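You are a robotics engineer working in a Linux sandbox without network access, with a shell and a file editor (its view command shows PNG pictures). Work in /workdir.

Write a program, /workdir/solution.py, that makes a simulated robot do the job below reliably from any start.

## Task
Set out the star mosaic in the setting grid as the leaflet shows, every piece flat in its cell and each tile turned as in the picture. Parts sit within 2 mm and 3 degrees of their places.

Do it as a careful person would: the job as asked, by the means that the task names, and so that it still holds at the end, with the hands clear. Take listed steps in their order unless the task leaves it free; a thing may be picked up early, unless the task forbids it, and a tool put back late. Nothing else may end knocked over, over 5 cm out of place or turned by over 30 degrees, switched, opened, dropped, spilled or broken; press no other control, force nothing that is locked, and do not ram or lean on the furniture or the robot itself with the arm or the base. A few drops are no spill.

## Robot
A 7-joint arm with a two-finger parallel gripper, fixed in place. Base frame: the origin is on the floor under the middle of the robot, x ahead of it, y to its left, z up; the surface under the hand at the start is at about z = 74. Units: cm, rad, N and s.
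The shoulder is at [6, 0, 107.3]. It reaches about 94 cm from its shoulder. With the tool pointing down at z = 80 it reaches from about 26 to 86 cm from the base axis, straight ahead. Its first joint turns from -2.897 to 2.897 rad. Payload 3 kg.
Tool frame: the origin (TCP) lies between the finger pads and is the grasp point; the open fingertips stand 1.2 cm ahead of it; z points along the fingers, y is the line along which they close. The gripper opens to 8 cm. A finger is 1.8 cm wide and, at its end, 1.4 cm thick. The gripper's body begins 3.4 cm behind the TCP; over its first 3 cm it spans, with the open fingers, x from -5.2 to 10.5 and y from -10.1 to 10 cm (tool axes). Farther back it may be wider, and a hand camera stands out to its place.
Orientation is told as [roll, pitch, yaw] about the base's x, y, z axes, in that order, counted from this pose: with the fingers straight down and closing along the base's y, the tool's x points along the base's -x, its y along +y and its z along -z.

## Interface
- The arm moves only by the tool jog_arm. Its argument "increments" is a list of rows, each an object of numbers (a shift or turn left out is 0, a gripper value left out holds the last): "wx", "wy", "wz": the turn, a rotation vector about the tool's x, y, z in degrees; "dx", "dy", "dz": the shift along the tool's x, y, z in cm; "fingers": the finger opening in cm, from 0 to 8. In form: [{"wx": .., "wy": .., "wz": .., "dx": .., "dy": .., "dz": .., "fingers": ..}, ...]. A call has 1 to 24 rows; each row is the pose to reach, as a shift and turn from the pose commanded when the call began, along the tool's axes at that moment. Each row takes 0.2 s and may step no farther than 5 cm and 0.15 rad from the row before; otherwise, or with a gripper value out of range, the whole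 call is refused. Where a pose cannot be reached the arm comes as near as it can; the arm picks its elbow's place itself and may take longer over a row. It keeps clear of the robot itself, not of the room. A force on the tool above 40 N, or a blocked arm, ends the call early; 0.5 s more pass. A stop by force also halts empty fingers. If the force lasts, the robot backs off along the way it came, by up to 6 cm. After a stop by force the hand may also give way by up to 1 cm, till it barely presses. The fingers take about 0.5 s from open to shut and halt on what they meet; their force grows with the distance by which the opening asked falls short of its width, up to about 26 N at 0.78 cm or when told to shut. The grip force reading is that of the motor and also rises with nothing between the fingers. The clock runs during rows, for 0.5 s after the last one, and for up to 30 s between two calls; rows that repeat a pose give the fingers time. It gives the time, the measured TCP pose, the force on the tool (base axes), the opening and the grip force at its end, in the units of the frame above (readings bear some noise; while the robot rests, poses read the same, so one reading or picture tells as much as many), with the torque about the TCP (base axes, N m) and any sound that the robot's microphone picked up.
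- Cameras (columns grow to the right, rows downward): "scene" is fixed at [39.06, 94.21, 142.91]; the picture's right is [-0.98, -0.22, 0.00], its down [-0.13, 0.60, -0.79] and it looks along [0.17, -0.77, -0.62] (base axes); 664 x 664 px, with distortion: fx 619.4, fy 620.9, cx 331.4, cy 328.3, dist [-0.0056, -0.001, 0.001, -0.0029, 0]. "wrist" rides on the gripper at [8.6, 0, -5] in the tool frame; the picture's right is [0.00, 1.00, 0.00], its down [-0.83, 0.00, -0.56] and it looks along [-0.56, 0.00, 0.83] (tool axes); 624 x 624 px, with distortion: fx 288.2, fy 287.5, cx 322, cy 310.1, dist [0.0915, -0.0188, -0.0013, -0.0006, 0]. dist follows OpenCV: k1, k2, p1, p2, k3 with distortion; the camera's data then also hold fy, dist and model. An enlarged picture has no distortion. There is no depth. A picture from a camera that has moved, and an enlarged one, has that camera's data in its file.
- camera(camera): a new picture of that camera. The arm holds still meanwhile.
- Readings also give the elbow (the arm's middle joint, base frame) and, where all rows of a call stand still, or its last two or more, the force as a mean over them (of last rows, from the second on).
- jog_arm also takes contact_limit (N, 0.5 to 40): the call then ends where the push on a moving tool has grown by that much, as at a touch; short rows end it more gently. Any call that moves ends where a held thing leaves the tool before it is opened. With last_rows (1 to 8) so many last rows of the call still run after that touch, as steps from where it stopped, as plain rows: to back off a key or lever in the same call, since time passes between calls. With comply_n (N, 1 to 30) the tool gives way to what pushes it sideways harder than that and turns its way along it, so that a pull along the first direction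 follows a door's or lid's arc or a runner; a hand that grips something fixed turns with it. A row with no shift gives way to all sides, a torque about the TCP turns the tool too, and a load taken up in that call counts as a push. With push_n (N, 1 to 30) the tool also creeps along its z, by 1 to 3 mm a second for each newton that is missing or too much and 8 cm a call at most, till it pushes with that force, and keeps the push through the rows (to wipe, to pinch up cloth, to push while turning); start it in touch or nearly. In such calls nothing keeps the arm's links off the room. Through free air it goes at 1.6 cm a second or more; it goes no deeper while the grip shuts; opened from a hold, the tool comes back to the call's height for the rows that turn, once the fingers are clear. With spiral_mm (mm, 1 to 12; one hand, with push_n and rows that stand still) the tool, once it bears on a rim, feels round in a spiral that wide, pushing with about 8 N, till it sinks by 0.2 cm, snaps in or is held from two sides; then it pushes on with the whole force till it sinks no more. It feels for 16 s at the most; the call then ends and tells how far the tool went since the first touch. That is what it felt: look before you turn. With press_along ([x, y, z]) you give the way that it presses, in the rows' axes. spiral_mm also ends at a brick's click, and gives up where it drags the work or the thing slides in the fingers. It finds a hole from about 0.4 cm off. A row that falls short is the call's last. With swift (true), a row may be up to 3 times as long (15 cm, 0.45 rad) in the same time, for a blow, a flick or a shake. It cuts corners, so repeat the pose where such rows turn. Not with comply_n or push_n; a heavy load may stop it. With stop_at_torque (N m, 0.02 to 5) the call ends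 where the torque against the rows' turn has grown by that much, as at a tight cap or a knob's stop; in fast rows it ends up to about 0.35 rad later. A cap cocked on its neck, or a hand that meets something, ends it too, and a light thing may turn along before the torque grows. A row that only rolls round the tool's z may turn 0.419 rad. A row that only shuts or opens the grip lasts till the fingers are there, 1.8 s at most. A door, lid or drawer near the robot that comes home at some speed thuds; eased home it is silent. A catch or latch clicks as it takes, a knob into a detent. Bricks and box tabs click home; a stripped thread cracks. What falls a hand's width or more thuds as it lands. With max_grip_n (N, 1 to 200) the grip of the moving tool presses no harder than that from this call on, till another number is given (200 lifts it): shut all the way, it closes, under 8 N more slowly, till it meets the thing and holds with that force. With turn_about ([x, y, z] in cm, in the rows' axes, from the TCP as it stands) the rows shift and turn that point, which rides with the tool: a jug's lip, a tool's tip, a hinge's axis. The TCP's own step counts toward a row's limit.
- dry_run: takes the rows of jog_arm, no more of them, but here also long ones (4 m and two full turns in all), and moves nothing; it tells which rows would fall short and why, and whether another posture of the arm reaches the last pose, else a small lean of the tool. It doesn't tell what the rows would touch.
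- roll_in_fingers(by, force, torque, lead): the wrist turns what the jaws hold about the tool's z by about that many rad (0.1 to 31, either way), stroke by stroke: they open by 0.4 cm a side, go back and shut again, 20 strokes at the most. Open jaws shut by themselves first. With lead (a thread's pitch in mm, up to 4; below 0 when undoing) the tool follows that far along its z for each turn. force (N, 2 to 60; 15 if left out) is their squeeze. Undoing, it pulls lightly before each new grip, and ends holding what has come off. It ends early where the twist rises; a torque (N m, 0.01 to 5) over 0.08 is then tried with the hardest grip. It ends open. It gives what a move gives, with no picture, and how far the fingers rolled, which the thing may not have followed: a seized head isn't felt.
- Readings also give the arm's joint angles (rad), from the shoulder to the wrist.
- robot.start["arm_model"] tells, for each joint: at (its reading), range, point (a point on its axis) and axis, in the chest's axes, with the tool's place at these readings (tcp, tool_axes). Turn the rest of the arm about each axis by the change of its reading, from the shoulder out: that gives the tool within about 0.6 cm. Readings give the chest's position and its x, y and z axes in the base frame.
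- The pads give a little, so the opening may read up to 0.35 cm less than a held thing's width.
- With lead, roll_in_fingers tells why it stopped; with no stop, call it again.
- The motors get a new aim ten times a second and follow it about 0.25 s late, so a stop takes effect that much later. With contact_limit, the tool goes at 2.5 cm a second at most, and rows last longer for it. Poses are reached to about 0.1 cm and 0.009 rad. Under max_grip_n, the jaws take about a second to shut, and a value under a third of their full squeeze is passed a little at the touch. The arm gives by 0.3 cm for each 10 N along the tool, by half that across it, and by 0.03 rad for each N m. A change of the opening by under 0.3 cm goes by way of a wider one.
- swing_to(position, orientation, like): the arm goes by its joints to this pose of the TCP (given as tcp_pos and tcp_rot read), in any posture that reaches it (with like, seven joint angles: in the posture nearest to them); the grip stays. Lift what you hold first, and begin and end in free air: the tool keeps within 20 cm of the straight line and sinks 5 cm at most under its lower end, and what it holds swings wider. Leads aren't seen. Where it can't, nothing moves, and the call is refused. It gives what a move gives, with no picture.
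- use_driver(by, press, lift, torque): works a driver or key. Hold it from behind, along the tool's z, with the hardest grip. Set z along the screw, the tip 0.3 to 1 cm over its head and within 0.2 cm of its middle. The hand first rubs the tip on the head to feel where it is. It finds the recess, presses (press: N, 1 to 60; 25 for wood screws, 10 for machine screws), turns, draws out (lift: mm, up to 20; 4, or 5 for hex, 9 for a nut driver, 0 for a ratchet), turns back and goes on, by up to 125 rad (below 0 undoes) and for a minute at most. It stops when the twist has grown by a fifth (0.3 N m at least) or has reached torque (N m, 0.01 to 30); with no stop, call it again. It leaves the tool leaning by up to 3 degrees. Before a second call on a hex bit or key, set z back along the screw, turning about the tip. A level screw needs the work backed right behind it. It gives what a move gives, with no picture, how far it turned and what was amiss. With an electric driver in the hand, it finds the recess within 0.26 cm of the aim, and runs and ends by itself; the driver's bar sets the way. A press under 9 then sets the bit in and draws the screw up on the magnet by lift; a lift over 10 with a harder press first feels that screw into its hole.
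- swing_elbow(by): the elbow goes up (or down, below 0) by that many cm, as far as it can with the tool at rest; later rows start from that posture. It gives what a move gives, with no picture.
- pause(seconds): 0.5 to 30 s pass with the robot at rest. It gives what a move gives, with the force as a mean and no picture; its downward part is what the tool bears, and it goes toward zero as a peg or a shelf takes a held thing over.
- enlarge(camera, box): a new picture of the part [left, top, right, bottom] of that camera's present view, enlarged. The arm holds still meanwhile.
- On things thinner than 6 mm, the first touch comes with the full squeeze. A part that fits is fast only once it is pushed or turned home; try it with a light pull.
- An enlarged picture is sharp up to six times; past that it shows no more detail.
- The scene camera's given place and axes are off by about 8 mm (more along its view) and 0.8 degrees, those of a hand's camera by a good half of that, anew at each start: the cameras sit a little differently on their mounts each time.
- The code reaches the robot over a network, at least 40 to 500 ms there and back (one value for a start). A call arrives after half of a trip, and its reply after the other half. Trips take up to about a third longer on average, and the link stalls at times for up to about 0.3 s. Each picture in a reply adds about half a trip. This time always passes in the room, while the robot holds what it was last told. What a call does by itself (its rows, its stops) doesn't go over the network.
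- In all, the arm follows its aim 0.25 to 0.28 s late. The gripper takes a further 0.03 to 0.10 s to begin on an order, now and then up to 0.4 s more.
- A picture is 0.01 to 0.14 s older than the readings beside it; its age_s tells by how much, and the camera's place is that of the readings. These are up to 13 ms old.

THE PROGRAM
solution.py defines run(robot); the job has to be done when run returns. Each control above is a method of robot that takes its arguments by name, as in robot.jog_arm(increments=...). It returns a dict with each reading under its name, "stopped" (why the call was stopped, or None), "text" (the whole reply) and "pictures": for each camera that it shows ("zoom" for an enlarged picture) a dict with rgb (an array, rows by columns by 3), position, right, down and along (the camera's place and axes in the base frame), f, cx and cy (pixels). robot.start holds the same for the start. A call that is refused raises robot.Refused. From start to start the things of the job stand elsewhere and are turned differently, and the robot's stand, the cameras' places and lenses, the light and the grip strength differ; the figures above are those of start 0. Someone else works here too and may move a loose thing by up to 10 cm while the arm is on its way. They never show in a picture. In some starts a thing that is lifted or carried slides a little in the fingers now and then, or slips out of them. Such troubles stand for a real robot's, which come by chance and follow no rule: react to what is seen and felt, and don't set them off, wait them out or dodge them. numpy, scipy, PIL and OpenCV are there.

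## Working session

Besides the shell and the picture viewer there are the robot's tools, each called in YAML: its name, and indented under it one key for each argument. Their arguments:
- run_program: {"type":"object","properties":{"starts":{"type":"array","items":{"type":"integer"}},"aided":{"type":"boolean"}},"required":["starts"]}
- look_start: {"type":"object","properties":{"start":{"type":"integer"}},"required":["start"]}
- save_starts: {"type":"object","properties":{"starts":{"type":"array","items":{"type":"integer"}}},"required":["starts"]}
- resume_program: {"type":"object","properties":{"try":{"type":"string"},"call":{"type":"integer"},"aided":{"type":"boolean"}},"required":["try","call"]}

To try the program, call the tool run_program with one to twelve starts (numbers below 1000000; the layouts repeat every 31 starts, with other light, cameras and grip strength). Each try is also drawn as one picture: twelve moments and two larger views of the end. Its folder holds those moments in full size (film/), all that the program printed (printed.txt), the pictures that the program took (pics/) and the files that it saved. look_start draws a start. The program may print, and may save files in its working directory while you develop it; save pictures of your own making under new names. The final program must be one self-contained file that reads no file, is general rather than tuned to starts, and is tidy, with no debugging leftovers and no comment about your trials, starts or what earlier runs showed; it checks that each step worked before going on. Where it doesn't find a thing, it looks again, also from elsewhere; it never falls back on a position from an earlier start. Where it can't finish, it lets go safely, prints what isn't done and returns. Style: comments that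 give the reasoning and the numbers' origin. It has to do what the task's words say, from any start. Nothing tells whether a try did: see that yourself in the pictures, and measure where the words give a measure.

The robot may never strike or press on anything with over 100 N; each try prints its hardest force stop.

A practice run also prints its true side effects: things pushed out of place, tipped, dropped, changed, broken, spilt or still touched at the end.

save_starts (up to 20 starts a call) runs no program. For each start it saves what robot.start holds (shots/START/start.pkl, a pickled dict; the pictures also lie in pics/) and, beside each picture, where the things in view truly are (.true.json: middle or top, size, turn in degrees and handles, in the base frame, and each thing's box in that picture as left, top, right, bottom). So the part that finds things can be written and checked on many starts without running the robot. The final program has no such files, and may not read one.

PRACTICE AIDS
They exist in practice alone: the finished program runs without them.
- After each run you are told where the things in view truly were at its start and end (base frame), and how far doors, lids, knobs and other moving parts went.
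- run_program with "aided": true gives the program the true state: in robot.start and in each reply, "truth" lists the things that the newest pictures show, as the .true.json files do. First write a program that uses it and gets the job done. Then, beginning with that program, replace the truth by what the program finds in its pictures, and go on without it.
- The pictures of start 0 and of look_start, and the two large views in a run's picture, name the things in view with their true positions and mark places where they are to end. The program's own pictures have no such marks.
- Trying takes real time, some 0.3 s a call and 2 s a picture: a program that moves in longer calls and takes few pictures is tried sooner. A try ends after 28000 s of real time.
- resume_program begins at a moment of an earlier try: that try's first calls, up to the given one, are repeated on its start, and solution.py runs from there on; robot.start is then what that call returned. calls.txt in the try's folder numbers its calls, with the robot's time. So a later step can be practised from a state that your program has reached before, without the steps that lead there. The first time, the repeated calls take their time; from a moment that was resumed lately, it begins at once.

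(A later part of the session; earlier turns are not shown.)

```bash
cd /workdir; cat dev/parts/7_job.py
```

```text
# ---------------------------------------------------------------- the job

# Viewpoints in the grid's frame: x, y, height and yaw of the upright tool.
OVERVIEWS = ((-1, 0, 29, 0), (-13, 30, 29, 0), (-13, -30, 29, 0))
SCREW_VIEWS = ((-3, 5, 18, -1.4), (3, -4, 19, 1.57), (2, -3, 18, 2.9))
CLOSE_VIEWS = tuple((-RIM, RIM, 4, yaw) for yaw in (3.0, 1.5, 0.0, -1.2))
CARD_VIEWS = ((3, 2, 32, 0), (1, -6, 30, 0), (1, 8, 30, 0))
GRID_VIEWS = ((-5, 0, 14, 0), (0, -5, 14, 1.57), (0, 5, 14, -1.3), (3, 0, 16, 3.0))
SEARCH_VIEWS = ((-4, 36, 22, 1.2), (-22, 22, 22, 0.5), (-24, 0, 22, 0), (-22, -22, 22, -0.5),
                (-4, -36, 22, -1.2), (0, -20, 24, 2.4), (0, 22, 24, 3.0))
REST = (-16, 0, 28, 0)

ATTEMPTS = 16   # for one slot, fetching from afar included


class Job:
    def __init__(self, robot):
        self.robot, self.arm = robot, Arm(robot)
        self.mount, self.balance = np.eye(4), np.ones(3)
        self.bench = self.planner = None
        self.slots = []
        self.carried, self.held = None, None   # the piece in the fingers and its pose in the tool

    # ---- looking

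    def look(self):
        picture = self.robot.camera(camera="wrist")["pictures"]["wrist"]
        return self.prepare(View(picture, self.arm.gap))

    def prepare(self, view):
        """Applies what is known of the camera, and masks the hand and the leaflet."""
        view.correct(self.mount, self.balance)
        if self.bench:
            view.hide(self.bench.card_points())
        return view

    def look_from(self, frame, viewpoint):
        self.travel(frame @ upright(viewpoint[:3], viewpoint[3]), fingers=8)
        return self.look()

    # ---- getting ready

    def locate_grid(self):
        """The grid's rough pose, its x pointing away from the robot."""
        floor = TABLE + PLATE
        pictures = self.robot.start["pictures"]
        views = [View(pictures["scene"]), self.prepare(View(pictures["wrist"], self.arm.gap))]
        bearings, yaws = [0.0, 0.8, -0.8, 1.6, -1.6], np.radians(np.arange(-44, 46, 2))
        while True:
            finds = (find_grid(view, flat((35, 0, floor)), (65, 95), yaws) for view in views)
            score, grid = max(finds, key=lambda find: find[0])
            if score > 0.35:
                off = yaw_of(grid) - self.arm.bearing(grid)
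                return grid @ flat((0, 0, 0), -np.pi / 2 * np.round(off / (np.pi / 2)))
            if not bearings:
                raise Trouble("the setting grid was not found")
            views = [self.look_from(flat((0, 0, floor), bearings.pop(0)), (55, 0, 32, 0)),
                     View(self.robot.camera(camera="scene")["pictures"]["scene"])]

    def feel_floor(self, grid):
        """The grid's pose at the height felt in two of its cells."""
        heights = []
        for cell, above in (((-PITCH / 2, PITCH / 2), 2.2), ((PITCH / 2, -PITCH / 2), 0.9)):
            tool = grid @ upright((*cell, TIP), 0)
            self.travel(raised(tool, 4), PRESS_GAP)
            heights.append(self.touch(tool, above, 2.5))
            self.arm.move(raised(self.arm.aim, 4))
            if heights[-1] is None:
                raise Setback("the grid was not felt where it was seen")
            grid = raised(grid, heights[-1] - tool[2, 3])
        if np.ptp(heights) > 0.12:
            raise Setback("two cells were felt at different heights")
        return raised(grid, np.mean(heights) - heights[-1])

    def set_up(self):
        """Calibrates the hand camera, feels the grid's height and finds the leaflet."""
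        def refind(view, heights, span):
            yaws = np.radians(np.arange(-span, span + 0.1))
            finds = (find_grid(view, raised(grid, height), 20, yaws) for height in heights)
            return max(finds, key=lambda find: find[0])[1]

        grid = self.locate_grid()
        grid = refind(self.look_from(grid, (-6, 0, 26, 0)), np.arange(-3.6, 4, 0.6), 4)
        views = [self.look_from(grid, viewpoint) for viewpoint in (*OVERVIEWS, *SCREW_VIEWS)]
        # Till the mount is known, each view shows the grid a little elsewhere.
        grids = [raised(refind(view, np.arange(-1.2, 1.3, 0.6), 2), -0.3) for view in views]
        mount, grid, _ = calibrate(views, sight_screws(views, grids, 0.7), grid)
        grey = np.median(Map(views[0], grid, 2 * PITCH, 2).rgb, (0, 1))
        self.balance = self.balance * GREY / grey

        # Raising the grid by some height and the camera on its mount alike changes no view.
        felt = self.feel_floor(grid)
        lowered = pose((0, 0, grid[2, 3] - felt[2, 3]))
        self.mount = inverse(STATED_MOUNT) @ lowered @ STATED_MOUNT @ mount
        # A screw seen from all sides, right under the fingers, fixes where it matters most.
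        views += [self.look_from(felt, viewpoint) for viewpoint in CLOSE_VIEWS]
        sights = sight_screws([self.prepare(view) for view in views], [felt] * len(views), 0.4)
        self.mount, grid, errors = calibrate(views, sights, felt, felt[2, 3])
        if np.sum(errors < 0.8) < max(10, 0.6 * len(errors)):
            raise Setback("the hand camera could not be calibrated on the grid's screws")

        views = [self.prepare(view) for view in views]
        self.bench = Bench(grid, *self.locate_card(grid, views[0]))
        self.planner = Planner(self.arm, self.bench, STATED_MOUNT @ self.mount)
        self.slots = mosaic(grid)
        for view in views[:len(OVERVIEWS)]:
            self.bench.scan(self.prepare(view), view.tool[:3, 3] + 7 * grid[:3, 0], (30, 32))
        self.survey(lambda: len(self.bench.loose) >= len(self.slots))
        self.bench.mark_spots()

    def locate_card(self, grid, first_view):
        table = raised(grid, 0.2 - PLATE)
        more = (self.look_from(grid, viewpoint) for viewpoint in CARD_VIEWS)
        for view in itertools.chain([first_view], more):
            card = find_card(view, table)
            if card:
                return raised(card[0], -0.2), card[1]
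        raise Setback("the leaflet was not found")

    def survey(self, enough):
        """Looks over the table, and the grid too, till enough is found. Returns whether it is."""
        for viewpoint in (*SEARCH_VIEWS, *OVERVIEWS[1:], *GRID_VIEWS):
            if enough():
                break
            view = self.look_from(self.bench.grid, viewpoint)
            self.bench.scan(view, view.tool[:3, 3], 32, on_grid=viewpoint in GRID_VIEWS)
        return enough()

    # ---- moving

    def travel(self, target, fingers=None):
        """Goes through free air to a pose and comes to rest there."""
        points, step = np.vstack([BODY, fingertips(self.arm.gap), fingertips(fingers or 0)]), 4.5
        if self.carried:
            points, step = np.vstack([points, Piece(self.carried.kind, self.held).points(2.0)]), 2.5
        poses = (self.planner.route(target, points, step) if self.planner
                 else self.arm.glide(self.arm.aim, target, step))
        self.arm.follow(poses + [target] * 2, fingers)
        self.arm.take_bearings()

    def rise_to(self, height, fingers=None):
        self.arm.move(raised(self.arm.aim, max(0.0, height - self.arm.aim[2, 3])), 1.5, fingers)

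    def touch(self, tool, above, below):
        """The TCP's height where the fingertips meet something near a pose, or None."""
        self.arm.move(raised(tool, above), fingers=PRESS_GAP)
        return self.arm.tool[2, 3] if self.arm.feel(raised(tool, -below)) else None

    # ---- handling a piece

    def slide(self, plan):
        piece = plan.piece
        height = self.touch(plan.tool, 1.0, 0.5)
        if height is None or abs(height - plan.tool[2, 3]) > 0.4:
            raise Setback("the piece is not felt where it was seen")
        self.arm.drag((plan.goal - piece.pose)[:3, 3])
        piece.pose = plan.goal
        self.arm.move(raised(self.arm.aim, HOVER))
        self.arm.take_bearings()

    def pick(self, plan):
        arm, piece = self.arm, plan.piece
        arm.move(raised(plan.tool, 1.3), fingers=plan.gap)
        target = plan.tool
        for _ in range(3):
            if arm.feel(target, 4.0) and arm.tool[2, 3] > plan.tool[2, 3] + 0.25:
                raise Setback("a finger met something beside the piece")
            error = arm.tool[:3, 3] - plan.tool[:3, 3]
            if abs(error[2]) < 0.12 and np.hypot(*error[:2]) < 0.25:
                break
            target = pose(-error) @ arm.aim
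        arm.set_fingers(0)
        if abs(arm.gap - width_of(piece)) > 0.35:
            on_edge = abs(arm.gap - THICK) < 0.25
            arm.set_fingers(plan.gap)
            if on_edge:
                # A strip that has fallen may stand on its narrow side: a finger tips it over.
                inwards = np.sign((inverse(arm.aim) @ self.bench.grid)[1, 3])
                arm.feel(arm.aim @ pose((0, inwards * (plan.gap / 2 + 0.6), 0)), 5.0)
            raise Setback("the fingers did not close on the piece's width")
        # The fingers centre the piece between them; along them it stays where it lay.
        error = (inverse(plan.tool) @ arm.tool)[:3, 3] * (1, 0, 1)
        self.carried, self.held = piece, pose(-error) @ inverse(plan.tool) @ piece.pose
        self.bench.loose.remove(piece)
        # The piece is carried just clear of all others: what slips has not far to fall.
        lowest = Piece(piece.kind, arm.aim @ self.held).points()[:, 2].min()
        arm.move(raised(arm.aim, max(self.bench.grid[2, 3] + THICK + 1.3 - lowest, 1.5)), 1.0)

    def let_go(self, play):
        """Opens by play more than the piece's width. Returns the piece where it was let go."""
        piece, self.carried = self.carried, None
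        piece.pose = self.arm.tool @ self.held
        # Fingertips that rest on a neighbour could catch on its edge as they open.
        self.arm.follow([raised(self.arm.aim, 0.06)])
        self.arm.set_fingers(width_of(piece) + play)
        return piece

    def check_grip(self):
        """Measures how the piece sits in the fingers, for it may have slid."""
        view, kind = self.look(), self.carried.kind
        expected = view.tool @ self.held
        level = fit_piece(view, kind, expected, LYING, (0.3, 0.15, 0.1))
        shift, turn, _ = misfit(level.pose, expected, kind)
        if level.score > 0.6 and shift < 0.18 and turn < 0.04:
            # Both the look before the grasp and this one are good to about 0.06.
            self.held = inverse(view.tool) @ part_way(expected, level.pose, 0.5)
            return
        slides = (pose((shift, 0, drop), (0, turn, 0)) for shift in (0, -0.7, 0.7)
                  for drop in (0, 0.25) for turn in (0, -0.15, 0.15))
        fit = max((fit_piece(view, kind, view.tool @ slide @ self.held, FREE) for slide in slides),
                  key=lambda fit: fit.score)
        sunk = fit_piece(view, kind, raised(expected, -0.2), SUNK)
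        # One picture tells depth poorly, so the free fit has to be clearly the best.
        fit = ranked([(-level.score, level), (-sunk.score, sunk), (0.12 - fit.score, fit)])[0]
        # Glare may wash out a piece that the fingers still feel; the check in its cell tells then.
        if fit.score > 0.6:
            self.held = inverse(view.tool) @ fit.pose
        elif abs(self.arm.gap - width_of(self.carried)) > 0.35:
            raise Setback("the piece is not in the fingers as expected")

    def lower_into(self, goal):
        """Lowers the carried piece till it stands between the ribs of its cell."""
        arm, kind = self.arm, self.carried.kind
        self.travel(raised(goal, THICK + 1.3) @ inverse(self.held))
        lag = np.zeros(3)
        for _ in range(4):
            self.check_grip()
            target = goal @ inverse(self.held)
            if tilt_of(target) > 0.2:
                raise Setback("the piece has turned in the fingers")
            arm.move(pose(-lag) @ raised(target, THICK + 0.4), 1.0)
            arm.feel(pose(-lag) @ raised(target, -0.15))
            offset = inverse(goal) @ arm.tool @ self.held
            worst = np.abs(offset[:2, 3]) + abs(yaw_of(offset)) * np.array(HALF[kind][::-1])
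            if offset[2, 3] < RIB + 0.35 and worst.max() < 0.15:
                return
            lag = (arm.tool - arm.aim)[:3, 3] * (0.7, 0.7, 0)
            arm.move(raised(arm.aim, THICK + 0.4 - offset[2, 3]), 1.0)
        if offset[2, 3] > RIB + 0.45:
            raise Setback("the piece does not go down into its cell")
        arm.feel(raised(arm.aim, -THICK - 0.5))

    def put_down(self, goal):
        tool = goal @ inverse(self.held)
        self.travel(raised(tool, PLATE + THICK + 1.3))
        self.arm.move(raised(tool, 1.4), 1.0)
        self.arm.feel(raised(tool, -0.4))
        self.bench.loose.append(self.let_go(1.2))
        self.arm.move(raised(self.arm.aim, HOVER))

    def press_on(self, where, level):
        """Presses on the middle of a piece. Returns the height of its top, unless below level."""
        tool = upright(raised(where, TIP)[:3, 3], yaw_of(self.arm.aim @ DOWN))
        self.arm.move(raised(tool, 2.0), fingers=PRESS_GAP)
        height = self.touch(tool, 0.9, where[2, 3] - level + 0.8)
        return None if height is None or height - TIP < level - 0.3 else height - TIP

    def nudge(self, where, goal):
        """Slides the piece under the fingertips to its goal, then round a small circle there.

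        Sunk by 0.15 the arm presses with 5 N more, and no longer once the piece has dropped.
        """
        way, turn = (goal - where)[:3, 3] * (1, 1, 0), wrap(4 * yaw_of(inverse(where) @ goal)) / 4
        pressing = raised(self.arm.aim, -0.15)
        slid = upright(pressing[:3, 3] + way, yaw_of(pressing @ DOWN) + turn)
        line = self.arm.glide(pressing, slid, 0.15, 0.02, eased=False)
        angles = np.arctan2(way[1], way[0]) + np.linspace(0, 2 * np.pi, 13)
        circle = [pose(0.35 * level_way(angle)) @ slid for angle in angles]
        self.arm.follow([pressing] + line + circle)

    def seat(self, slot, piece=None):
        """Checks a piece by sight and by touch, and slides it home if it rides on a rib."""
        level = slot.pose[2, 3]
        for turn in range(4):
            if turn or not piece:
                piece = Piece(slot.kind, slot.pose, doubts=turn % 2)
            self.rise_to(piece.pose[2, 3] + 2.5)
            self.travel(self.planner.lookout(piece), 8)
            view = self.look()
            fit = find_at_cell(view, slot, piece.pose)
            height = fit and self.press_on(fit.pose, level)
            if not height:
                raise Setback(f"the piece is not {'felt' if fit else 'seen'} at its cell")
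            # With one edge on a rib its middle would be 0.25 higher. Far off the cell's middle
            # the fingertips may have felt a neighbour instead.
            offset = (inverse(slot.pose) @ fit.pose)[:2, 3]
            if abs(height - level) < 0.12 and np.all(abs(offset) < 0.4 * np.array(HALF[slot.kind])):
                self.bench.seated[slot.name] = Piece(slot.kind, slot.pose)
                self.rise_to(level + HOVER)
                return
            felt = fit_riding(view, slot, fit.pose, height)
            self.nudge((felt if felt.score > 0.45 else fit).pose, slot.pose)
            self.rise_to(level + HOVER)
        raise Setback("the piece does not settle into its cell")

    # ---- the steps

    def choose(self, slot):
        """The pieces that come in question for a slot, and the next plan if there is one."""
        bench = self.bench
        near = bench.pieces_at(Piece(slot.kind, slot.pose).points(1.0), 2.0)
        in_way = [piece for piece in near if bench.over_grid(piece.points(1.0), 0).any()]
        if not in_way and not self.survey(lambda: bench.loose_of(slot.kind)):
            raise Trouble(f"no loose {slot.kind} was found")
        pieces = in_way or bench.loose_of(slot.kind)
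        fitting = [piece for piece in pieces if piece.kind == slot.kind and len(in_way) < 2]
        return pieces, self.planner.direct(fitting, slot) or self.planner.fetch(pieces)

    def approach(self, slot):
        """Brings the hand over a piece for this slot. The plan rests on a fresh, close look."""
        bench, planner = self.bench, self.planner
        seen, checked = [], set()
        for looks in range(12):
            pieces, plan = self.choose(slot)
            # With no plan, a piece may have been moved or been seen where there is none.
            unchecked = [piece for piece in bench.loose
                         if piece not in checked and (piece in pieces or piece.score < 0.8)]
            if not plan and not unchecked:
                raise Trouble(f"no {slot.kind} can be gripped")
            piece = plan.piece if plan else unchecked[0]
            # A tile that is to be set is measured from right above its grasp, as it is later
            # in the fingers. Any close look will do for moving a piece that lies flat.
            to_set = plan and plan.deed == "set"
            from_hover = to_set and piece.kind != "strip" and not piece.doubts
            lookout = raised(plan.tool, HOVER) if from_hover else planner.lookout(piece)
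            there = planner.way_cost(self.arm.aim, lookout) < 0.15
            fresh = piece in seen and (there or not to_set and bench.lies_flat(piece))
            if plan and (fresh or looks > 4 and piece in checked):
                if not (there and from_hover):
                    self.travel(raised(plan.tool, HOVER), plan.gap)
                return plan
            self.travel(lookout, 8)
            # These tell only if the look does not renew the piece.
            piece.doubts += 1
            on_grid = bench.over_grid(piece.points(), 0).any()
            seen = bench.scan(self.look(), piece.pose[:3, 3], 16, on_grid)
            piece.failures += 1
            checked.update(seen)
        raise Setback("no piece stays where it was seen")

    def advance(self, slot):
        """Takes one step towards filling a slot."""
        bench = self.bench
        for piece in bench.loose:
            if same_piece(piece, slot, 3) and piece.failures < 2:
                # It has come to lie on its own cell, and need not be lifted again.
                piece.failures += 1
                self.seat(slot, piece)
                bench.loose.remove(piece)
                return
        plan = self.approach(slot)
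        plan.piece.failures += 1
        if plan.deed == "slide":
            self.slide(plan)
        elif plan.deed == "carry":
            self.pick(plan)
            self.put_down(plan.goal)
        else:
            self.pick(plan)
            self.set_in(slot, plan.goal)

    def set_in(self, slot, goal):
        try:
            self.lower_into(goal)
            self.let_go(0.6)
            self.seat(slot)
        except Setback:
            if apart(self.arm.aim, slot.pose) < 6:
                # A piece may lie in the cell all the same, and there it hardly shows.
                self.bench.loose.append(Piece(slot.kind, slot.pose, failures=1, doubts=1))
            raise

    def fill(self, slot):
        upset = False
        for _ in range(ATTEMPTS):
            try:
                if upset:
                    self.recover()
                    upset = False
                self.straighten_arm()
                self.advance(slot)
            except Setback as setback:
                print(f"{slot.name}: {setback}")
                upset = True
            if slot.name in self.bench.seated:
                return
        raise Trouble(f"{slot.name} did not succeed")

    def straighten_arm(self):
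        if self.arm.is_twisted():
            rest = self.bench.grid @ upright(REST[:3], REST[3])
            self.travel(rest)
            self.arm.unwind(rest)

    def recover(self):
        """Frees the hand after a setback and looks at what lies under it."""
        arm, bench = self.arm, self.bench
        where = arm.aim[:3, 3]
        arm.follow([arm.aim])
        if self.carried and arm.gap > width_of(self.carried) - 0.5:
            self.set_aside()
        self.carried = None
        self.rise_to(bench.table + 9)
        spot = flat((*where[:2], bench.table + 10))
        # From the near side the camera looks ahead, past the fingers.
        back = 3 + max(0, 3 - arm.spare_reach(spot @ DOWN))
        view = self.look_from(flat(spot[:3, 3], arm.bearing(spot)), (-back, 0, 0, 0))
        bench.scan(view, where, 20, on_grid=bench.over_grid(where, 12))

    def set_aside(self):
        """Lays the carried piece on the table if there is a way, else on what is under it."""
        arm, piece = self.arm, self.carried
        self.rise_to(self.bench.grid[2, 3] + 2 * THICK + 2.5)
        piece.pose = arm.aim @ self.held
        goal = next(self.planner.goals(piece, arm.aim), None)
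        if goal is None:
            arm.feel(raised(arm.aim, -6))
            self.bench.loose.append(self.let_go(0.8))
        else:
            self.put_down(goal)

    def doubtful_slots(self):
        """The slots in which no view of the whole grid shows the right piece."""
        def shows(view, slot):
            if slot.kind == "strip":
                return looks_black(view, slot.pose)
            fit = fit_piece(view, slot.kind, slot.pose, LYING, (0.3, 0.15, 0.1))
            return fit.score > 0.5 and same_piece(fit, slot, 0.2)

        slots = self.slots
        for viewpoint in GRID_VIEWS:
            if slots:
                view = self.look_from(self.bench.grid, viewpoint)
                slots = [slot for slot in slots if not shows(view, slot)]
        return slots

    def work(self):
        for attempts_left in (2, 1, 0):
            try:
                self.set_up()
                break
            except Setback as setback:
                if not attempts_left:
                    raise
                print(f"Setting up anew: {setback}")
                self.rise_to(TABLE + 15)
        for _ in range(3):
            for slot in self.slots:
                if slot.name not in self.bench.seated:
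                    self.fill(slot)
            for slot in self.doubtful_slots():
                try:
                    self.seat(slot)
                except Setback as setback:
                    print(f"{slot.name}: {setback}")
                    del self.bench.seated[slot.name]
                    self.recover()
            if len(self.bench.seated) == len(self.slots):
                return
        raise Trouble("not all pieces stay in their cells")

    def withdraw(self):
        """Lays down whatever is still held and takes the hand clear."""
        if self.carried:
            self.set_aside()
        self.rise_to(TABLE + 9, fingers=8)
        if self.bench:
            self.travel(self.bench.grid @ upright(REST[:3], REST[3]))


def run(robot):
    job = Job(robot)
    try:
        job.work()
        print("The mosaic is set out.")
    except Exception as trouble:   # whatever ends the work, the hand still has to let go safely
        left = [slot.name for slot in job.slots if slot.name not in job.bench.seated]
        print(f"Not done ({trouble!r}):", "; ".join(left) or "the whole mosaic")
    try:
        job.withdraw()
    except Setback as setback:
        print(f"The hand did not withdraw: {setback}")
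```

```bash
cd /workdir; cat dev/parts/5_bench.py
```

```text
# ---------------------------------------------------------------- what is known of the table

def box_edges(spans, step):
    points = box_points(spans, step)
    return points[np.sum((points == points.min(0)) | (points == points.max(0)), 1) >= 2]


BODY = np.vstack([box_edges(box, 1.0) for box in HAND_BOXES])


def fingertips(gap):
    spans = ((-FINGER_WIDE / 2, FINGER_WIDE / 2), (gap / 2, gap / 2 + FINGER_THICK), (TIP, TIP))
    tip = box_points(spans, 0.5)
    return np.unique(np.vstack([tip, tip * (1, -1, 1)]), axis=0)


def slid_to(where, eye, height):
    """A pose moved along an eye's line of sight to another height."""
    sight = where[:3, 3] - eye[:3, 3]
    return pose(sight * (height - where[2, 3]) / sight[2]) @ where


class Bench:
    """The grid, the leaflet, the loose pieces and those already set."""

    def __init__(self, grid, card, card_half):
        self.grid, self.card, self.card_half = grid, card, card_half
        self.table = grid[2, 3] - PLATE
        self.loose, self.seated = [], {}

    def card_points(self):
        slope = box_points(((0, 0), (-self.card_half, self.card_half), (0, CARD_HEIGHT)), 2.0)
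        slope[:, 0] = slope[:, 2] * np.tan(CARD_LEAN)
        return place_points(self.card, slope)

    def mark_spots(self):
        """Notes where pieces may be put down: the box round those found is surely table."""
        places = place_points(inverse(self.grid), [self.grid[:3, 3]] +
                              [piece.pose[:3, 3] for piece in self.loose if piece.score > 0.6])
        spans = (*zip(places.min(0)[:2], places.max(0)[:2]), (THICK - PLATE,) * 2)
        self.spots = place_points(self.grid, np.unique(box_points(spans, 1.5), axis=0))

    def over_grid(self, points, margin):
        local = place_points(inverse(self.grid), points)
        return np.abs(local[..., :2]).max(-1) < GRID_HALF + margin

    def surface(self, points, margin, skip=()):
        """The height of whatever lies under these points, or within margin of them."""
        height = np.where(self.over_grid(points, margin), self.grid[2, 3] + RIB, self.table)
        for piece in [*self.loose, *self.seated.values()]:
            if piece not in skip:
                height = np.maximum(height, piece.top_at(points, margin))
        behind, along, _ = np.moveaxis(place_points(inverse(self.card), points), -1, 0)
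        card = np.clip(behind / np.tan(CARD_LEAN), 0, CARD_HEIGHT)
        card = np.where(abs(along) < self.card_half + 0.7, card, 0)
        return np.maximum(height, self.table + np.maximum(card, BOX_HEIGHT * (behind > BOX_DEPTH)))

    def room(self, tools, points, margin, skip=()):
        """How high points of the tool stay above everything, at each of these poses."""
        world = np.array([place_points(tool, points) for tool in tools])
        return np.min(world[..., 2] - self.surface(world, margin, skip), -1)

    def lies_flat(self, piece):
        return abs(piece.pose[2, 3] - self.table - THICK) < 0.1 and tilt_of(piece.pose) < 0.02

    def loose_of(self, kind):
        return [piece for piece in self.loose if piece.kind == kind]

    def seated_of(self, kind):
        return [piece for piece in self.seated.values() if piece.kind == kind]

    def is_credible(self, piece):
        """Ribs and shadows can look like a propped piece, so a faint one has to be missing."""
        known = [other for other in self.loose_of(piece.kind)
                 if self.lies_flat(other) and other.score > 0.75 and not other.doubts]
        missing = len(known + self.seated_of(piece.kind)) < COUNTS[piece.kind]
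        return piece.doubts < 3 and (missing or self.lies_flat(piece) or piece.score > 0.8)

    def pieces_at(self, points, margin):
        return {piece for piece in self.loose if np.isfinite(piece.top_at(points, margin)).any()}

    def pieces_on(self, piece):
        return {other for other in self.pieces_at(piece.points(1.0), -0.2)
                if other.pose[2, 3] > piece.pose[2, 3] + 0.3}

    def rested(self, kind, where):
        """The lowest pose at this place in which a piece lies on top of all that is there."""
        a, b = HALF[kind]
        level, base = levelled(where), box_points(((-a, a), (-b, b), (1, 1)), 0.6)
        itself = [piece for piece in self.loose_of(kind)
                  if apart(piece.pose, where) < 1.5 or same_piece(piece, Piece(kind, where), 3)]
        under = self.surface(place_points(level, base), -0.1, itself)
        plane = linprog((0, 0, 1), -base, -under, bounds=((-0.4, 0.4), (-0.4, 0.4), (None, None))).x
        return raised(level, plane[2] + THICK - where[2, 3]) @ pose(turn=(plane[1], -plane[0], 0))

    def measure(self, view, rough):
        """The exact pose of a find. A piece lies flat on the table unless something props it."""
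        lying = Piece(rough.kind, slid_to(levelled(rough.pose), view.camera, self.table + THICK))
        if not self.over_grid(lying.points(2.0), -0.5).any():
            lying = fit_piece(view, rough.kind, lying.pose, LYING)
        if lying.score > 0.75:
            return lying
        propped = self.measure_propped(view, rough)
        return propped if propped.score > max(0.6, lying.score + 0.15) else lying

    def measure_propped(self, view, rough):
        """The best fit of a find among the poses in which other things would hold it up."""
        def can_rest(where):
            # Between the ribs a piece may lie up to their height lower.
            top = self.rested(kind, where)[2, 3]
            return top > self.table + THICK + 0.2 and -0.3 < top - where[2, 3] < RIB + 0.2

        kind, starts = rough.kind, [rough.pose]
        # Among tiles and ribs a strip's ends are hard to spot, so it may lie farther along.
        shifts = np.arange(-2.4, 2.5, 0.8) if kind == "strip" else (0,)
        for height, shift in itertools.product(self.table + np.arange(1.5, 3.1, 0.3), shifts):
            guess = slid_to(rough.pose @ pose((shift, 0, 0)), view.camera, height)
            start = self.rested(kind, guess)
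            starts.append(raised(start, height - start[2, 3]))
        fits = [fit_piece(view, kind, start, FREE) for start in starts if can_rest(start)]
        fits = [fit for fit in fits if fit.score > 0.5 and tilt_of(fit.pose) < 0.5
                and can_rest(fit.pose) and (kind != "strip" or looks_black(view, fit.pose))]
        if not fits:
            return Piece(kind, rough.pose)
        best = likeliest(fits)
        # One picture tells depth poorly. What lies under the piece tells it better.
        height = self.rested(kind, best.pose)[2, 3]
        rest = self.rested(kind, slid_to(best.pose, view.camera, height))
        settled = fit_piece(view, kind, rest, LYING)
        agrees = settled.score > best.score - 0.03 and abs((rest - best.pose)[2, 3]) < 0.45
        return settled if agrees else best

    def scan(self, view, centre, half, on_grid=False):
        """Brings the loose pieces round a point up to date with a view. Returns those seen."""
        frame = flat((*centre[:2], self.table + THICK), yaw_of(self.grid))

        def in_view(piece):
            top = piece.points(1.2)
            top = top[top[:, 2] >= np.median(top[:, 2])]
            sight = view.camera[:3, 3] - piece.pose[:3, 3]
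            return (np.all(np.abs((inverse(frame) @ piece.pose)[:2, 3]) < np.subtract(half, 2))
                    and sight[2] > 0.45 * np.linalg.norm(sight)
                    and view.sample(view.project(top)[None])[1].mean() > 0.85)

        kinds = [kind for kind in HALF if len(self.seated_of(kind)) < COUNTS[kind]]
        finds = [find for find in spot_pieces(view, frame, half, kinds)
                 if not self.over_grid(find.pose[:3, 3], 0)]
        if on_grid:
            for piece in self.seated_of("strip"):
                view.hide(piece.points(2.0))   # black on black shows no edges
            finds += spot_pieces(view, raised(self.grid, RIB + THICK), GRID_HALF + 6, kinds)
        # Glare may hide a known piece's colours, but hardly its edges.
        known = [piece for piece in self.loose if in_view(piece)]
        finds = distinct([find for find in finds if not self.is_seated(find, view)])
        finds = [find for find in finds
                 if in_view(find) and not any(same_piece(find, piece, 0.4) for piece in known)]
        fits = [self.measure(view, piece) for piece in known + finds]
        fits = distinct([fit for fit in fits if fit.score > 0.5 and not self.is_seated(fit, view)])
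        for fit in fits:
            fit.failures = max([old.failures for old in self.loose_of(fit.kind)
                                if overlap(old, fit)], default=0)
        others = [old for old in self.loose if not any(overlap(old, fit) for fit in fits)]
        for piece in set(others) & set(known):
            piece.doubts += np.linalg.norm((piece.pose - view.camera)[:3, 3]) < 25
        self.loose = fits + others
        self.loose = [piece for piece in self.loose if self.is_credible(piece)]
        return fits

    def is_seated(self, find, view):
        """Whether a find is a seated piece. To one eye that may seem to lie higher than it does."""
        lowered = Piece(find.kind, slid_to(find.pose, view.camera, self.grid[2, 3] + THICK))
        return any(same_piece(lowered, piece, 0.6) for piece in self.seated.values())
```

```bash
cd /workdir; cat runs/018_start70/printed.txt | head -30; ls runs/018_start70 runs/018_start70/pics | head -100; grep -n "=====" runs/018_start70/trace.txt
```

```text
step 2, sun 3: stopped in row 10: the held thing left the tool; the commanded pose is now the measured one
step 3, point 1: the fingers did not close on the piece's width
Not done (Trouble('no loose point was found')): step 4, point 4; step 5, diamond 1; step 5, diamond 2; step 5, diamond 3; step 5, diamond 4; step 6, strip 1; step 6, strip 2; step 6, strip 3; step 6, strip 4
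robot time 783.4 cpu 96 pics 70
runs/018_start70:
calls.txt
film
film.png
log.pkl
pics
printed.txt
solution.py
trace.txt

runs/018_start70/pics:
000_scene.json
000_scene.png
000_wrist.json
000_wrist.png
003_wrist.json
003_wrist.png
005_wrist.json
005_wrist.png
008_wrist.json
008_wrist.png
011_wrist.json
011_wrist.png
013_wrist.json
013_wrist.png
018_wrist.json
018_wrist.png
021_wrist.json
021_wrist.png
037_wrist.json
037_wrist.png
040_wrist.json
040_wrist.png
042_wrist.json
042_wrist.png
045_wrist.json
045_wrist.png
049_wrist.json
049_wrist.png
052_wrist.json
052_wrist.png
055_wrist.json
055_wrist.png
063_wrist.json
063_wrist.png
071_wrist.json
071_wrist.png
079_wrist.json
079_wrist.png
086_wrist.json
086_wrist.png
094_wrist.json
094_wrist.png
102_wrist.json
102_wrist.png
111_wrist.json
111_wrist.png
115_wrist.json
115_wrist.png
124_wrist.json
124_wrist.png
128_wrist.json
128_wrist.png
146_wrist.json
146_wrist.png
149_wrist.json
149_wrist.png
159_wrist.json
159_wrist.png
165_wrist.json
165_wrist.png
173_wrist.json
173_wrist.png
182_wrist.json
182_wrist.png
191_wrist.json
191_wrist.png
200_wrist.json
200_wrist.png
208_wrist.json
208_wrist.png
214_wrist.json
214_wrist.png
216_wrist.json
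216_wrist.png
226_wrist.json
226_wrist.png
228_wrist.json
228_wrist.png
235_wrist.json
235_wrist.png
242_wrist.json
242_wrist.png
249_wrist.json
249_wrist.png
256_wrist.json
256_wrist.png
263_wrist.json
263_wrist.png
269_wrist.json
30: 106.5 p013 ===== step 2, sun 1
40: 145.8 p016 ===== step 2, sun 2
50: 181.8 p019 ===== step 2, sun 3
89: 322.5 p029 ===== step 2, sun 4
102: 388.7 p033 ===== step 3, point 1
119: 454.4 p039 ===== step 3, point 2
129: 492.6 p042 ===== step 3, point 3
139: 529.8 p045 ===== step 3, point 4
149: 566.8 p048 ===== step 4, point 1
159: 602.9 p051 ===== step 4, point 2
169: 639.6 p054 ===== step 4, point 3
179: 675.7 p057 ===== step 4, point 4
```

```bash
cd /workdir; cat dev/parts/3_pieces.py; cat dev/off.py
```

```text
# ---------------------------------------------------------------- the pieces

# Colours as they come out once the picture is balanced on the grid's grey.
GREY = 130.0
BLUE, ORANGE, CREAM, RED = np.array([(40, 62, 125), (181, 130, 35), (205, 192, 172), (154, 69, 43)])
ANY = np.zeros(3)

# How freely a fit may shift and turn a piece, along and about the piece's own axes.
LYING = np.array([1, 1, 1e-4, 1e-5, 1e-5, 0.3])
SUNK = np.array([0.03, 0.03, 1, 1e-5, 1e-5, 0.01])
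FREE = np.array([1, 1, 1, 0.2, 0.2, 0.3])


def colour_classes(top):
    """How much each pixel of a map looks like each glaze, from 0 to 1.

    Balanced, warm is 0.3 on wood, 0 on the grid, 0.1 on cream, 0.7 on orange and -0.5 on
    blue; red is 0.15 on wood and 0.37 on red. Cream is 2.2 times as light as wood, the
    grid 1.4 times and a strip 0.4 times. The limits leave room for shadow and glare.
    """
    wood = top.seen & (abs(top.warm - 0.3) < 0.08) & (top.red < 0.2)
    grey = top.seen & (abs(top.warm) < 0.04)
    levels = np.r_[top.light[wood], top.light[grey] / 1.4]
    light = top.light / (np.median(levels) if len(levels) else GREY / 1.4)
    neutral = ramp(top.warm, 0.22, 0.15) * ramp(top.warm, -0.2, -0.1)
    tinted = np.maximum(ramp(top.warm, 0.015, 0.055), ramp(light, 1.7, 2.0))
    yellowish = ramp(top.warm, 0.38, 0.5) * ramp(top.red, 0.3, 0.25)
    classes = {"blue": ramp(top.warm, -0.06, -0.22),
               "orange": yellowish * ramp(light, 0.5, 0.8),
               "red": ramp(top.red, 0.18, 0.26),
               "cream": neutral * tinted * ramp(light, 0.9, 1.25),
               "black": neutral * (0.45 + 0.55 * ramp(light, 0.95, 0.65))}
    return {name: share * top.seen for name, share in classes.items()}


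def pattern(kind, x, y):
    """Where a piece shows which glaze, and a band just round it."""
    a, b = HALF[kind]
    out = np.maximum(abs(x) - a, abs(y) - b)
    face = ramp(out, 0.0, -0.25)
    if kind == "sun":
        radius = np.hypot(x - a, y - b)
        parts = {"orange": radius < SUN_DISC - 0.1, "blue": radius > SUN_RING + 0.1}
    elif kind == "point":
        parts = {"blue": x + y > 0.15, "cream": x + y < -0.15}
    elif kind == "diamond":
        parts = {"red": abs(x) + abs(y) < DIAMOND - 0.15, "cream": abs(x) + abs(y) > DIAMOND + 0.2}
    else:
        parts = {"black": True}
    # A strip's side is as black as its top, so the band keeps farther off.
    near = 0.6 if kind == "strip" else 0.15
    band = (out > near) & (out < near + 0.6)
    return {name: face * part for name, part in parts.items()}, band


def spot_pieces(view, frame, half, kinds):
    """Pieces whose top lies near a frame's plane, by their patterns; good to about 0.3 cm."""
    top = Map(view, frame, half, 4.0)
    radius = int(13 * top.scale)
    shares = {name: correlator(share, radius) for name, share in colour_classes(top).items()}
    found = []
    for kind in kinds:
        period = 2 * np.pi / len(SAME_TURNS[kind])
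        step = np.radians(2.5 if kind == "strip" else 7.5)
        best, best_yaw = np.zeros(top.seen.shape), np.zeros(top.seen.shape)
        for yaw in np.arange(0, period, step):
            parts, band = pattern(kind, *top.stencil(np.hypot(*HALF[kind]) + 1.6, yaw))
            # A glaze should end at the outline, and for a strip that is all there is to go by.
            score, outside = 1.0, (0.9 if kind == "strip" else 0.35) * unit_sum(band)
            for name, part in parts.items():
                score = score * np.clip(shares[name](unit_sum(part) - outside), 0, 1)
            score = score ** (1 / len(parts))
            best_yaw[score > best] = yaw
            best = np.maximum(best, score)
        peaks = (best == ndimage.maximum_filter(best, 9)) & (best > 0.4)
        found += [Piece(kind, flat(top.point(index), yaw_of(frame) + best_yaw[tuple(index)]),
                        best[tuple(index)]) for index in np.argwhere(peaks)]
    return found


def overlap(a, b):
    """Whether two finds claim the same room."""
    return any(np.isfinite(one.top_at(other.pose[:3, 3], 0.6)) for one, other in ((a, b), (b, a)))


def same_piece(a, b, within):
    shift, turn, _ = misfit(a.pose, b.pose, a.kind)
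    return a.kind == b.kind and shift < within and turn < 0.15


def distinct(pieces):
    """The pieces, best first, without those that overlap a better one."""
    kept = []
    for piece in sorted(pieces, key=lambda piece: -piece.score):
        if not any(overlap(piece, other) for other in kept):
            kept.append(piece)
    return kept


def edges(kind, eye):
    """Points on the edges that an eye sees, all in the piece's frame.

    Returns the points, their tangents, the change of colour towards the tangent's left
    (zero where any will do) and the number of the edge each lies on: 0 to 3 are the
    outline, 1 and 3 being a strip's ends.
    """
    a, b = HALF[kind]
    lines = []

    def line(start, end, z, change):
        start, end = np.r_[start, z], np.r_[end, z]
        length = np.linalg.norm(end - start)
        count = int(np.clip(length / 0.25, 8, 36))
        share = np.linspace(0.25 / length, 1 - 0.25 / length, count)[:, None]
        tangents = np.tile((end - start) / length, (count, 1))
        lines.append((start + share * (end - start), tangents, change))

    corners = np.array([(a, b), (-a, b), (-a, -b), (a, -b)])
    for start, end in zip(corners, np.roll(corners, -1, 0)):
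        middle = (start + end) / 2
        outward = middle / np.linalg.norm(middle)
        slant = np.arctan2((eye[:2] - middle) @ outward, abs(eye[2]))
        # The line of sight grazes a rounded edge inside the sharp corner. On a black strip
        # the edge also mirrors what lies behind, as if it were 2.5 times as round.
        inset = ROUNDING * (1 + (abs(np.sin(slant)) - 1) / np.cos(slant)) * outward
        if kind != "strip":
            line(start - inset * (slant < 0), end - inset * (slant < 0), 0, ANY)
        elif slant >= 0:
            line(start, end, -THICK, ANY)   # its side is as black as its top
        elif slant > -1.15:
            line(start - 2.5 * inset, end - 2.5 * inset, 0, ANY)
        else:
            lines.append((np.zeros((0, 3)), np.zeros((0, 3)), ANY))   # too grazing to be trusted
    if kind == "point":
        line((-a, b), (a, -b), 0, BLUE - CREAM)
    elif kind == "diamond":
        tips = DIAMOND * np.array([(1, 0), (0, 1), (-1, 0), (0, -1)])
        for start, end in zip(tips, np.roll(tips, -1, 0)):
            line(start, end, 0, RED - CREAM)
    elif kind == "sun":
        angle = np.linspace(np.pi + 0.1, 1.5 * np.pi - 0.1, 18)
        ray = np.c_[np.cos(angle), np.sin(angle), 0 * angle]
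        for radius, change in ((SUN_DISC, ORANGE - CREAM), (SUN_RING, CREAM - BLUE)):
            lines.append(((*HALF[kind], 0) + radius * ray, np.cross((0, 0, 1), ray), change))
    counts = [len(points) for points, _, _ in lines]
    return (np.vstack([points for points, _, _ in lines]), np.vstack([way for _, way, _ in lines]),
            np.repeat([change for _, _, change in lines], counts, 0),
            np.repeat(np.arange(len(lines)), counts))


Trace = namedtuple("Trace", "points normals pixels strength scale line")


def trace_edges(view, kind, where, window):
    """Where the picture shows a piece's edges, searched within window cm across each."""
    points, tangents, changes, line = edges(kind, (inverse(where) @ view.camera)[:3, 3])
    world = place_points(where, points)
    pixels = view.project(world)
    along = view.project(place_points(where, points + 0.08 * tangents)) - pixels
    # Pictures run clockwise, so the tangent's left on the top face is (dy, -dx) there.
    normals = along[:, ::-1] * (1, -1) / (np.linalg.norm(along, axis=1, keepdims=True) + 1e-9)
    lefts = np.cross((0, 0, 1), tangents)
    aside = view.project(place_points(where, points + 0.08 * lefts)) - pixels
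    scale = np.maximum(np.sum(aside * normals, 1) / 0.08,
                       0.7 * view.focal[0] / np.linalg.norm(world - view.camera[:3, 3], axis=1))
    scale = np.minimum(scale, 80.0)
    reach = np.maximum(window * scale, 2.0)
    step = max(0.5, reach.max() / 24)
    count = int(np.ceil((reach.max() + 3) / step))
    offsets = np.arange(-count, count + 1) * step
    across = pixels[:, None] + offsets[:, None] * normals[:, None]
    samples = [view.sample(across + shift * along[:, None]) for shift in (-1.5, -0.5, 0.5, 1.5)]
    colours = np.mean([colour for colour, _ in samples], 0)
    seen = np.all([clear for _, clear in samples], 0)
    blur = max(1.0, 0.012 * np.median(scale), step)
    slope = ndimage.gaussian_filter1d(colours, blur / step, 1, order=1) * 2.5 * blur / step
    slope /= ndimage.gaussian_filter1d(colours.mean(-1), 2 * blur / step, 1)[..., None] + 30
    size = np.linalg.norm(changes, axis=1, keepdims=True)
    strength = np.where(size > 0, np.einsum("ijk,ik->ij", slope, changes / (size + 1e-9)),
                        np.linalg.norm(slope, axis=-1))
    strength *= ndimage.minimum_filter1d(seen, 2 * int(2 / step + 0.5) + 1, 1)
    peak = np.zeros(strength.shape, bool)
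    peak[:, 1:-1] = (strength[:, 1:-1] > strength[:, :-2]) & (strength[:, 1:-1] >= strength[:, 2:])
    off = abs(offsets / reach[:, None])
    merit = np.sqrt(np.maximum(strength, 0)) * np.where(off <= 1, 1 - 0.7 * off ** 2, 0) * peak
    at = np.clip(merit.argmax(1), 1, 2 * count - 1)
    rows = np.arange(len(at))
    before, here, after = (strength[rows, at + shift] for shift in (-1, 0, 1))
    bend = np.minimum(before - 2 * here + after, -1e-9)
    between = np.clip(0.5 * (before - after) / bend, -0.5, 0.5)   # the top of a parabola
    pixels = pixels + (offsets[at] + between * step)[:, None] * normals
    keep = np.all(seen | (abs(offsets) > 3), 1)
    return Trace(*(values[keep] for values in
                   (points, normals, pixels, here * (merit[rows, at] > 0), scale, line)))


def fit_piece(view, kind, start, spread, windows=(0.5, 0.3, 0.15, 0.1)):
    """Fits a piece's edges to a picture. Its score is the share of them that were met."""
    def errors(x):
        pixels = view.project(place_points(moved(x), trace.points))
        return np.sum((pixels - trace.pixels) * trace.normals, 1)

    def moved(x):
        return start @ pose(x[:3], x[3:])

    x, unsure = np.zeros(6), 0.035
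    if kind == "strip":
        # Highlights make its edges twice as unsure as a tile's; they hardly tell depth or roll.
        unsure, spread = 0.07, spread * (1, 1, 0.1, 0.03, 0.1, 1)
    for window in windows:
        trace = trace_edges(view, kind, moved(x), max(window, 3 * unsure))
        if len(trace.points) < 30:
            return Piece(kind, start, 0.0)
        # Steps under 6 % of the brightness are grain, and no edge is better than 0.7 px.
        trust = ramp(trace.strength, 0.06, 0.25)
        noise = np.maximum(unsure * trace.scale, 0.7)
        for _ in range(3):
            error = errors(x)
            slopes = np.stack([(errors(x + 1e-4 * unit) - error) / 1e-4 for unit in np.eye(6)], 1)
            stray = error / np.maximum(noise, 0.3 * window * trace.scale)
            weight = trust / noise ** 2 / (1 + stray ** 2) ** 2
            normal = slopes.T @ (weight[:, None] * slopes) + np.diag(spread ** -2.0)
            x -= np.linalg.solve(normal, slopes.T @ (weight * error) + x / spread ** 2)
    return Piece(kind, moved(x), fit_score(kind, trace, abs(errors(x)) / noise))


def fit_score(kind, trace, strays):
    """The geometric mean, over groups of edges that each must show, of the share that does."""
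    met = ramp(trace.strength, 0.05, 0.1) * ramp(strays, 2.0, 1.0)
    lines = np.flatnonzero(np.bincount(trace.line) > 3)
    if kind == "strip":
        # Only an end tells where along its line a strip lies. It outdoes the wood's grain.
        end_met = ramp(trace.strength, 0.15, 0.3) * ramp(strays, 3.0, 2.0)
        met = np.where(trace.line % 2, end_met, met)
        # A neighbour may hide the foot of its long side.
        met = np.maximum(met, 0.4 * (trace.line % 2 == 0) * (trace.points[:, 2] < 0))
        groups = [lines[lines == n] for n in lines] + [[]] * (not any(lines % 2))
    else:
        # The glaze's edges count as much as the outline: they tell a tile's kind and turn.
        groups = [lines[lines < 4], lines[lines >= 4]]
    shares = [np.mean([met[trace.line == n].mean() for n in group] or 0.0) for group in groups]
    return np.prod(shares) ** (1 / len(shares))


def likeliest(fits):
    """The best of some fits. A strip's outline may fit a higher pose too, so that counts less."""
    return max(fits, key=lambda fit: fit.score - 0.25 * (fit.kind == "strip") * fit.pose[2, 3])


def looks_black(view, where):
    """Whether a strip lies here rather than blue tiles or grey grid, which have like edges."""
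    top = Map(view, where, np.subtract(HALF["strip"], 0.3), 4.0)
    return (top.seen.any() and np.percentile(top.light[top.seen], 40) < 0.5 * GREY
            and np.mean(top.warm[top.seen] < -0.25) < 0.05)


def fit_riding(view, slot, near, height):
    """The best fit of a piece that rides on its cell, or near a pose, at about this height."""
    shifts = np.arange(-3, 3.1, 0.6) if slot.kind == "strip" else (-0.5, 0, 0.5)
    places = [near] + [slot.pose @ pose((shift, 0, 0)) for shift in shifts]
    return likeliest(fit_piece(view, slot.kind, raised(where, height - where[2, 3]), FREE)
                     for where in places)


def find_at_cell(view, slot, near):
    """A slot's piece, seated there or riding on what is round the cell, or None."""
    fit = fit_piece(view, slot.kind, slot.pose, LYING, (0.3, 0.15, 0.1))
    if fit.score < 0.75 or apart(fit.pose, slot.pose) > 0.12:
        level = slot.pose[2, 3]
        riding = fit_riding(view, slot, near, np.clip(near[2, 3], level + RIB / 2, level + THICK))
        fit = riding if riding.score > fit.score + 0.1 else fit
    if fit.score > 0.45 and same_piece(fit, slot, 3.5):
        return fit
    if slot.kind == "strip" and looks_black(view, slot.pose):
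        return Piece(slot.kind, slot.pose)   # its edges are lost in shadow: touch has to tell
    return None


import sys,glob,pickle,time,json;sys.path.insert(0,'/workdir/dev')
import lib,sol
from sol import *
np.set_printoptions(precision=3,suppress=True,linewidth=200)
def d(P): return '[%.2f %.2f %.2f] yaw %.1f tilt %.1f,%.1f'%(*P[:3,3],np.degrees(yaw_of(P)),*np.degrees(P[2,:2]))
def tpieces(tr):
    th=tr['things'] if isinstance(tr,dict) else tr
    out=[]
    for t in th:
        k=t['name'].split()[0].replace('border','strip')
        if k in HALF:
            p=Piece(k,flat(np.add(t['centre'],(0,0,.5)),np.radians(t['yaw'])+np.pi));p.tilt=t.get('tilt',0);out.append(p)
    return out
class Run:
    def __init__(s,name):
        s.dir=glob.glob(f'/workdir/runs/{name}*')[0]
        s.log=pickle.load(open(s.dir+'/log.pkl','rb'))
        s.files=sorted(glob.glob(s.dir+'/pics/*.png'),key=lambda f:(int(f.split('/')[-1].split('_')[0]),f))[2:]
        s.gap={e[1]:e[2] for e in s.log if e[0]=='look'}
        cams=[e for e in s.log if e[0]=='call' and e[1]=='camera']
        s.truth={i+1:tpieces(e[3].get('truth') or []) for i,e in enumerate(cams)}
        su=[e for e in s.log if e[0]=='setup']
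        if su: _,s.mount,s.balance,s.grid,s.card,s.half=su[0]
    def recal(s):
        views=[s.view(n) for n in range(2,9)]
        for rad in (0.5,0.35):
            sights=[(v,k,p) for v,view in enumerate(views) for k,pt in enumerate(screw_points(s.grid)) if (p:=find_screw(view,pt,rad)) is not None]
            s.mount,s.grid,e=calibrate(views,sights,s.grid,s.grid[2,3])
            views=[s.view(n) for n in range(2,9)]
        return e
    def bench(s): return Bench(s.grid,s.card,s.half)
    def view(s,n):
        v=View(lib.load(s.files[n-1]),s.gap.get(n));v.correct(s.mount,s.balance);v.hide(s.bench().card_points());return v
def show(v,pieces=()):
    im=np.clip(v.rgb,0,255).astype(np.uint8).copy();im[v.clear==0]//=2
    for q in pieces:
        pts=edges(q.kind,(inverse(q.pose)@v.camera)[:3,3])[0]
        for p in v.project(place_points(q.pose,pts)): cv2.circle(im,(int(p[0]*8),int(p[1]*8)),6,(0,255,0),-1,16,3)
    return im
def sheet(ims,cols=3,size=624,name='/workdir/tmp/a.png'):
    ims=[cv2.resize(i,(size,size),interpolation=cv2.INTER_AREA) for i in ims]
    while len(ims)%cols: ims.append(ims[0]*0)
    lib.save(name,np.vstack([np.hstack(ims[k:k+cols]) for k in range(0,len(ims),cols)]))
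class FakeRobot:
    class Refused(Exception): pass
    def __init__(s): s.start=pickle.load(open('/workdir/shots/0/start.pkl','rb'))
    def dry_run(s,**k): return {'text':'ok'}
def plot(b,arm,extra=(),pts=(),title=''):
    S=6;im=np.full((75*S,110*S,3),235,np.uint8)
    px=lambda P:np.int32(np.c_[(65-np.asarray(P)[:,1])*S,(105-np.asarray(P)[:,0])*S])
    def quad(P,a,c): return place_points(P,[(a,c,0),(-a,c,0),(-a,-c,0),(a,-c,0)])
    cv2.fillPoly(im,[px(quad(b.grid,13.1,13.1))],(170,170,170))
    cv2.fillPoly(im,[px(quad(b.card@pose((6.5,0,0)),6.5,b.card_half))],(255,255,255))
    col={'sun':(230,160,0),'point':(40,60,200),'diamond':(200,60,40),'strip':(0,0,0)}
    for p in b.loose+list(b.seated.values()): cv2.fillPoly(im,[px(quad(p.pose,*HALF[p.kind]))],col[p.kind])
    for p in extra: cv2.polylines(im,[px(quad(p.pose,*HALF[p.kind]))],True,(0,160,0),2)
    for r in (84.6,):
        a=np.linspace(-1,1,50);cv2.polylines(im,[px(np.c_[r*np.cos(a),r*np.sin(a)])],False,(255,0,255),1)
    for P in pts:
        for q in px(P): cv2.circle(im,tuple(map(int,q)),1,(0,130,130),-1)
    cv2.putText(im,title,(5,20),0,0.6,(0,0,0),1)
    return im
def layout(n):
    tr=distinct([p for f in glob.glob(f'/workdir/shots/{n}/pics/*.true.json') for p in tpieces(json.load(open(f)))])
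    b=Bench(flat((68.2,10.05,74.8)),flat((87.2,10.5,74.0)),21.4);b.loose=tr
    for p in tr:p.score=1
    return b
def runbench(name):
    r=Run(name);b=r.bench()
    L=[l.split() for l in open(r.dir+'/trace.txt')];i=[k for k,l in enumerate(L) if 'mount' in l][0]
    for l in L[i+1:]:
        if l[2] not in HALF: break
        b.loose.append(Piece(l[2],flat([float(x.strip('[]')) for x in l[4:7]],np.radians(float(l[8]))),1))
    return b
def tile(ims,cols,name='/workdir/tmp/a.png'):
    while len(ims)%cols: ims.append(ims[0]*0)
    lib.save(name,np.vstack([np.hstack(ims[k:k+cols]) for k in range(0,len(ims),cols)]))
```

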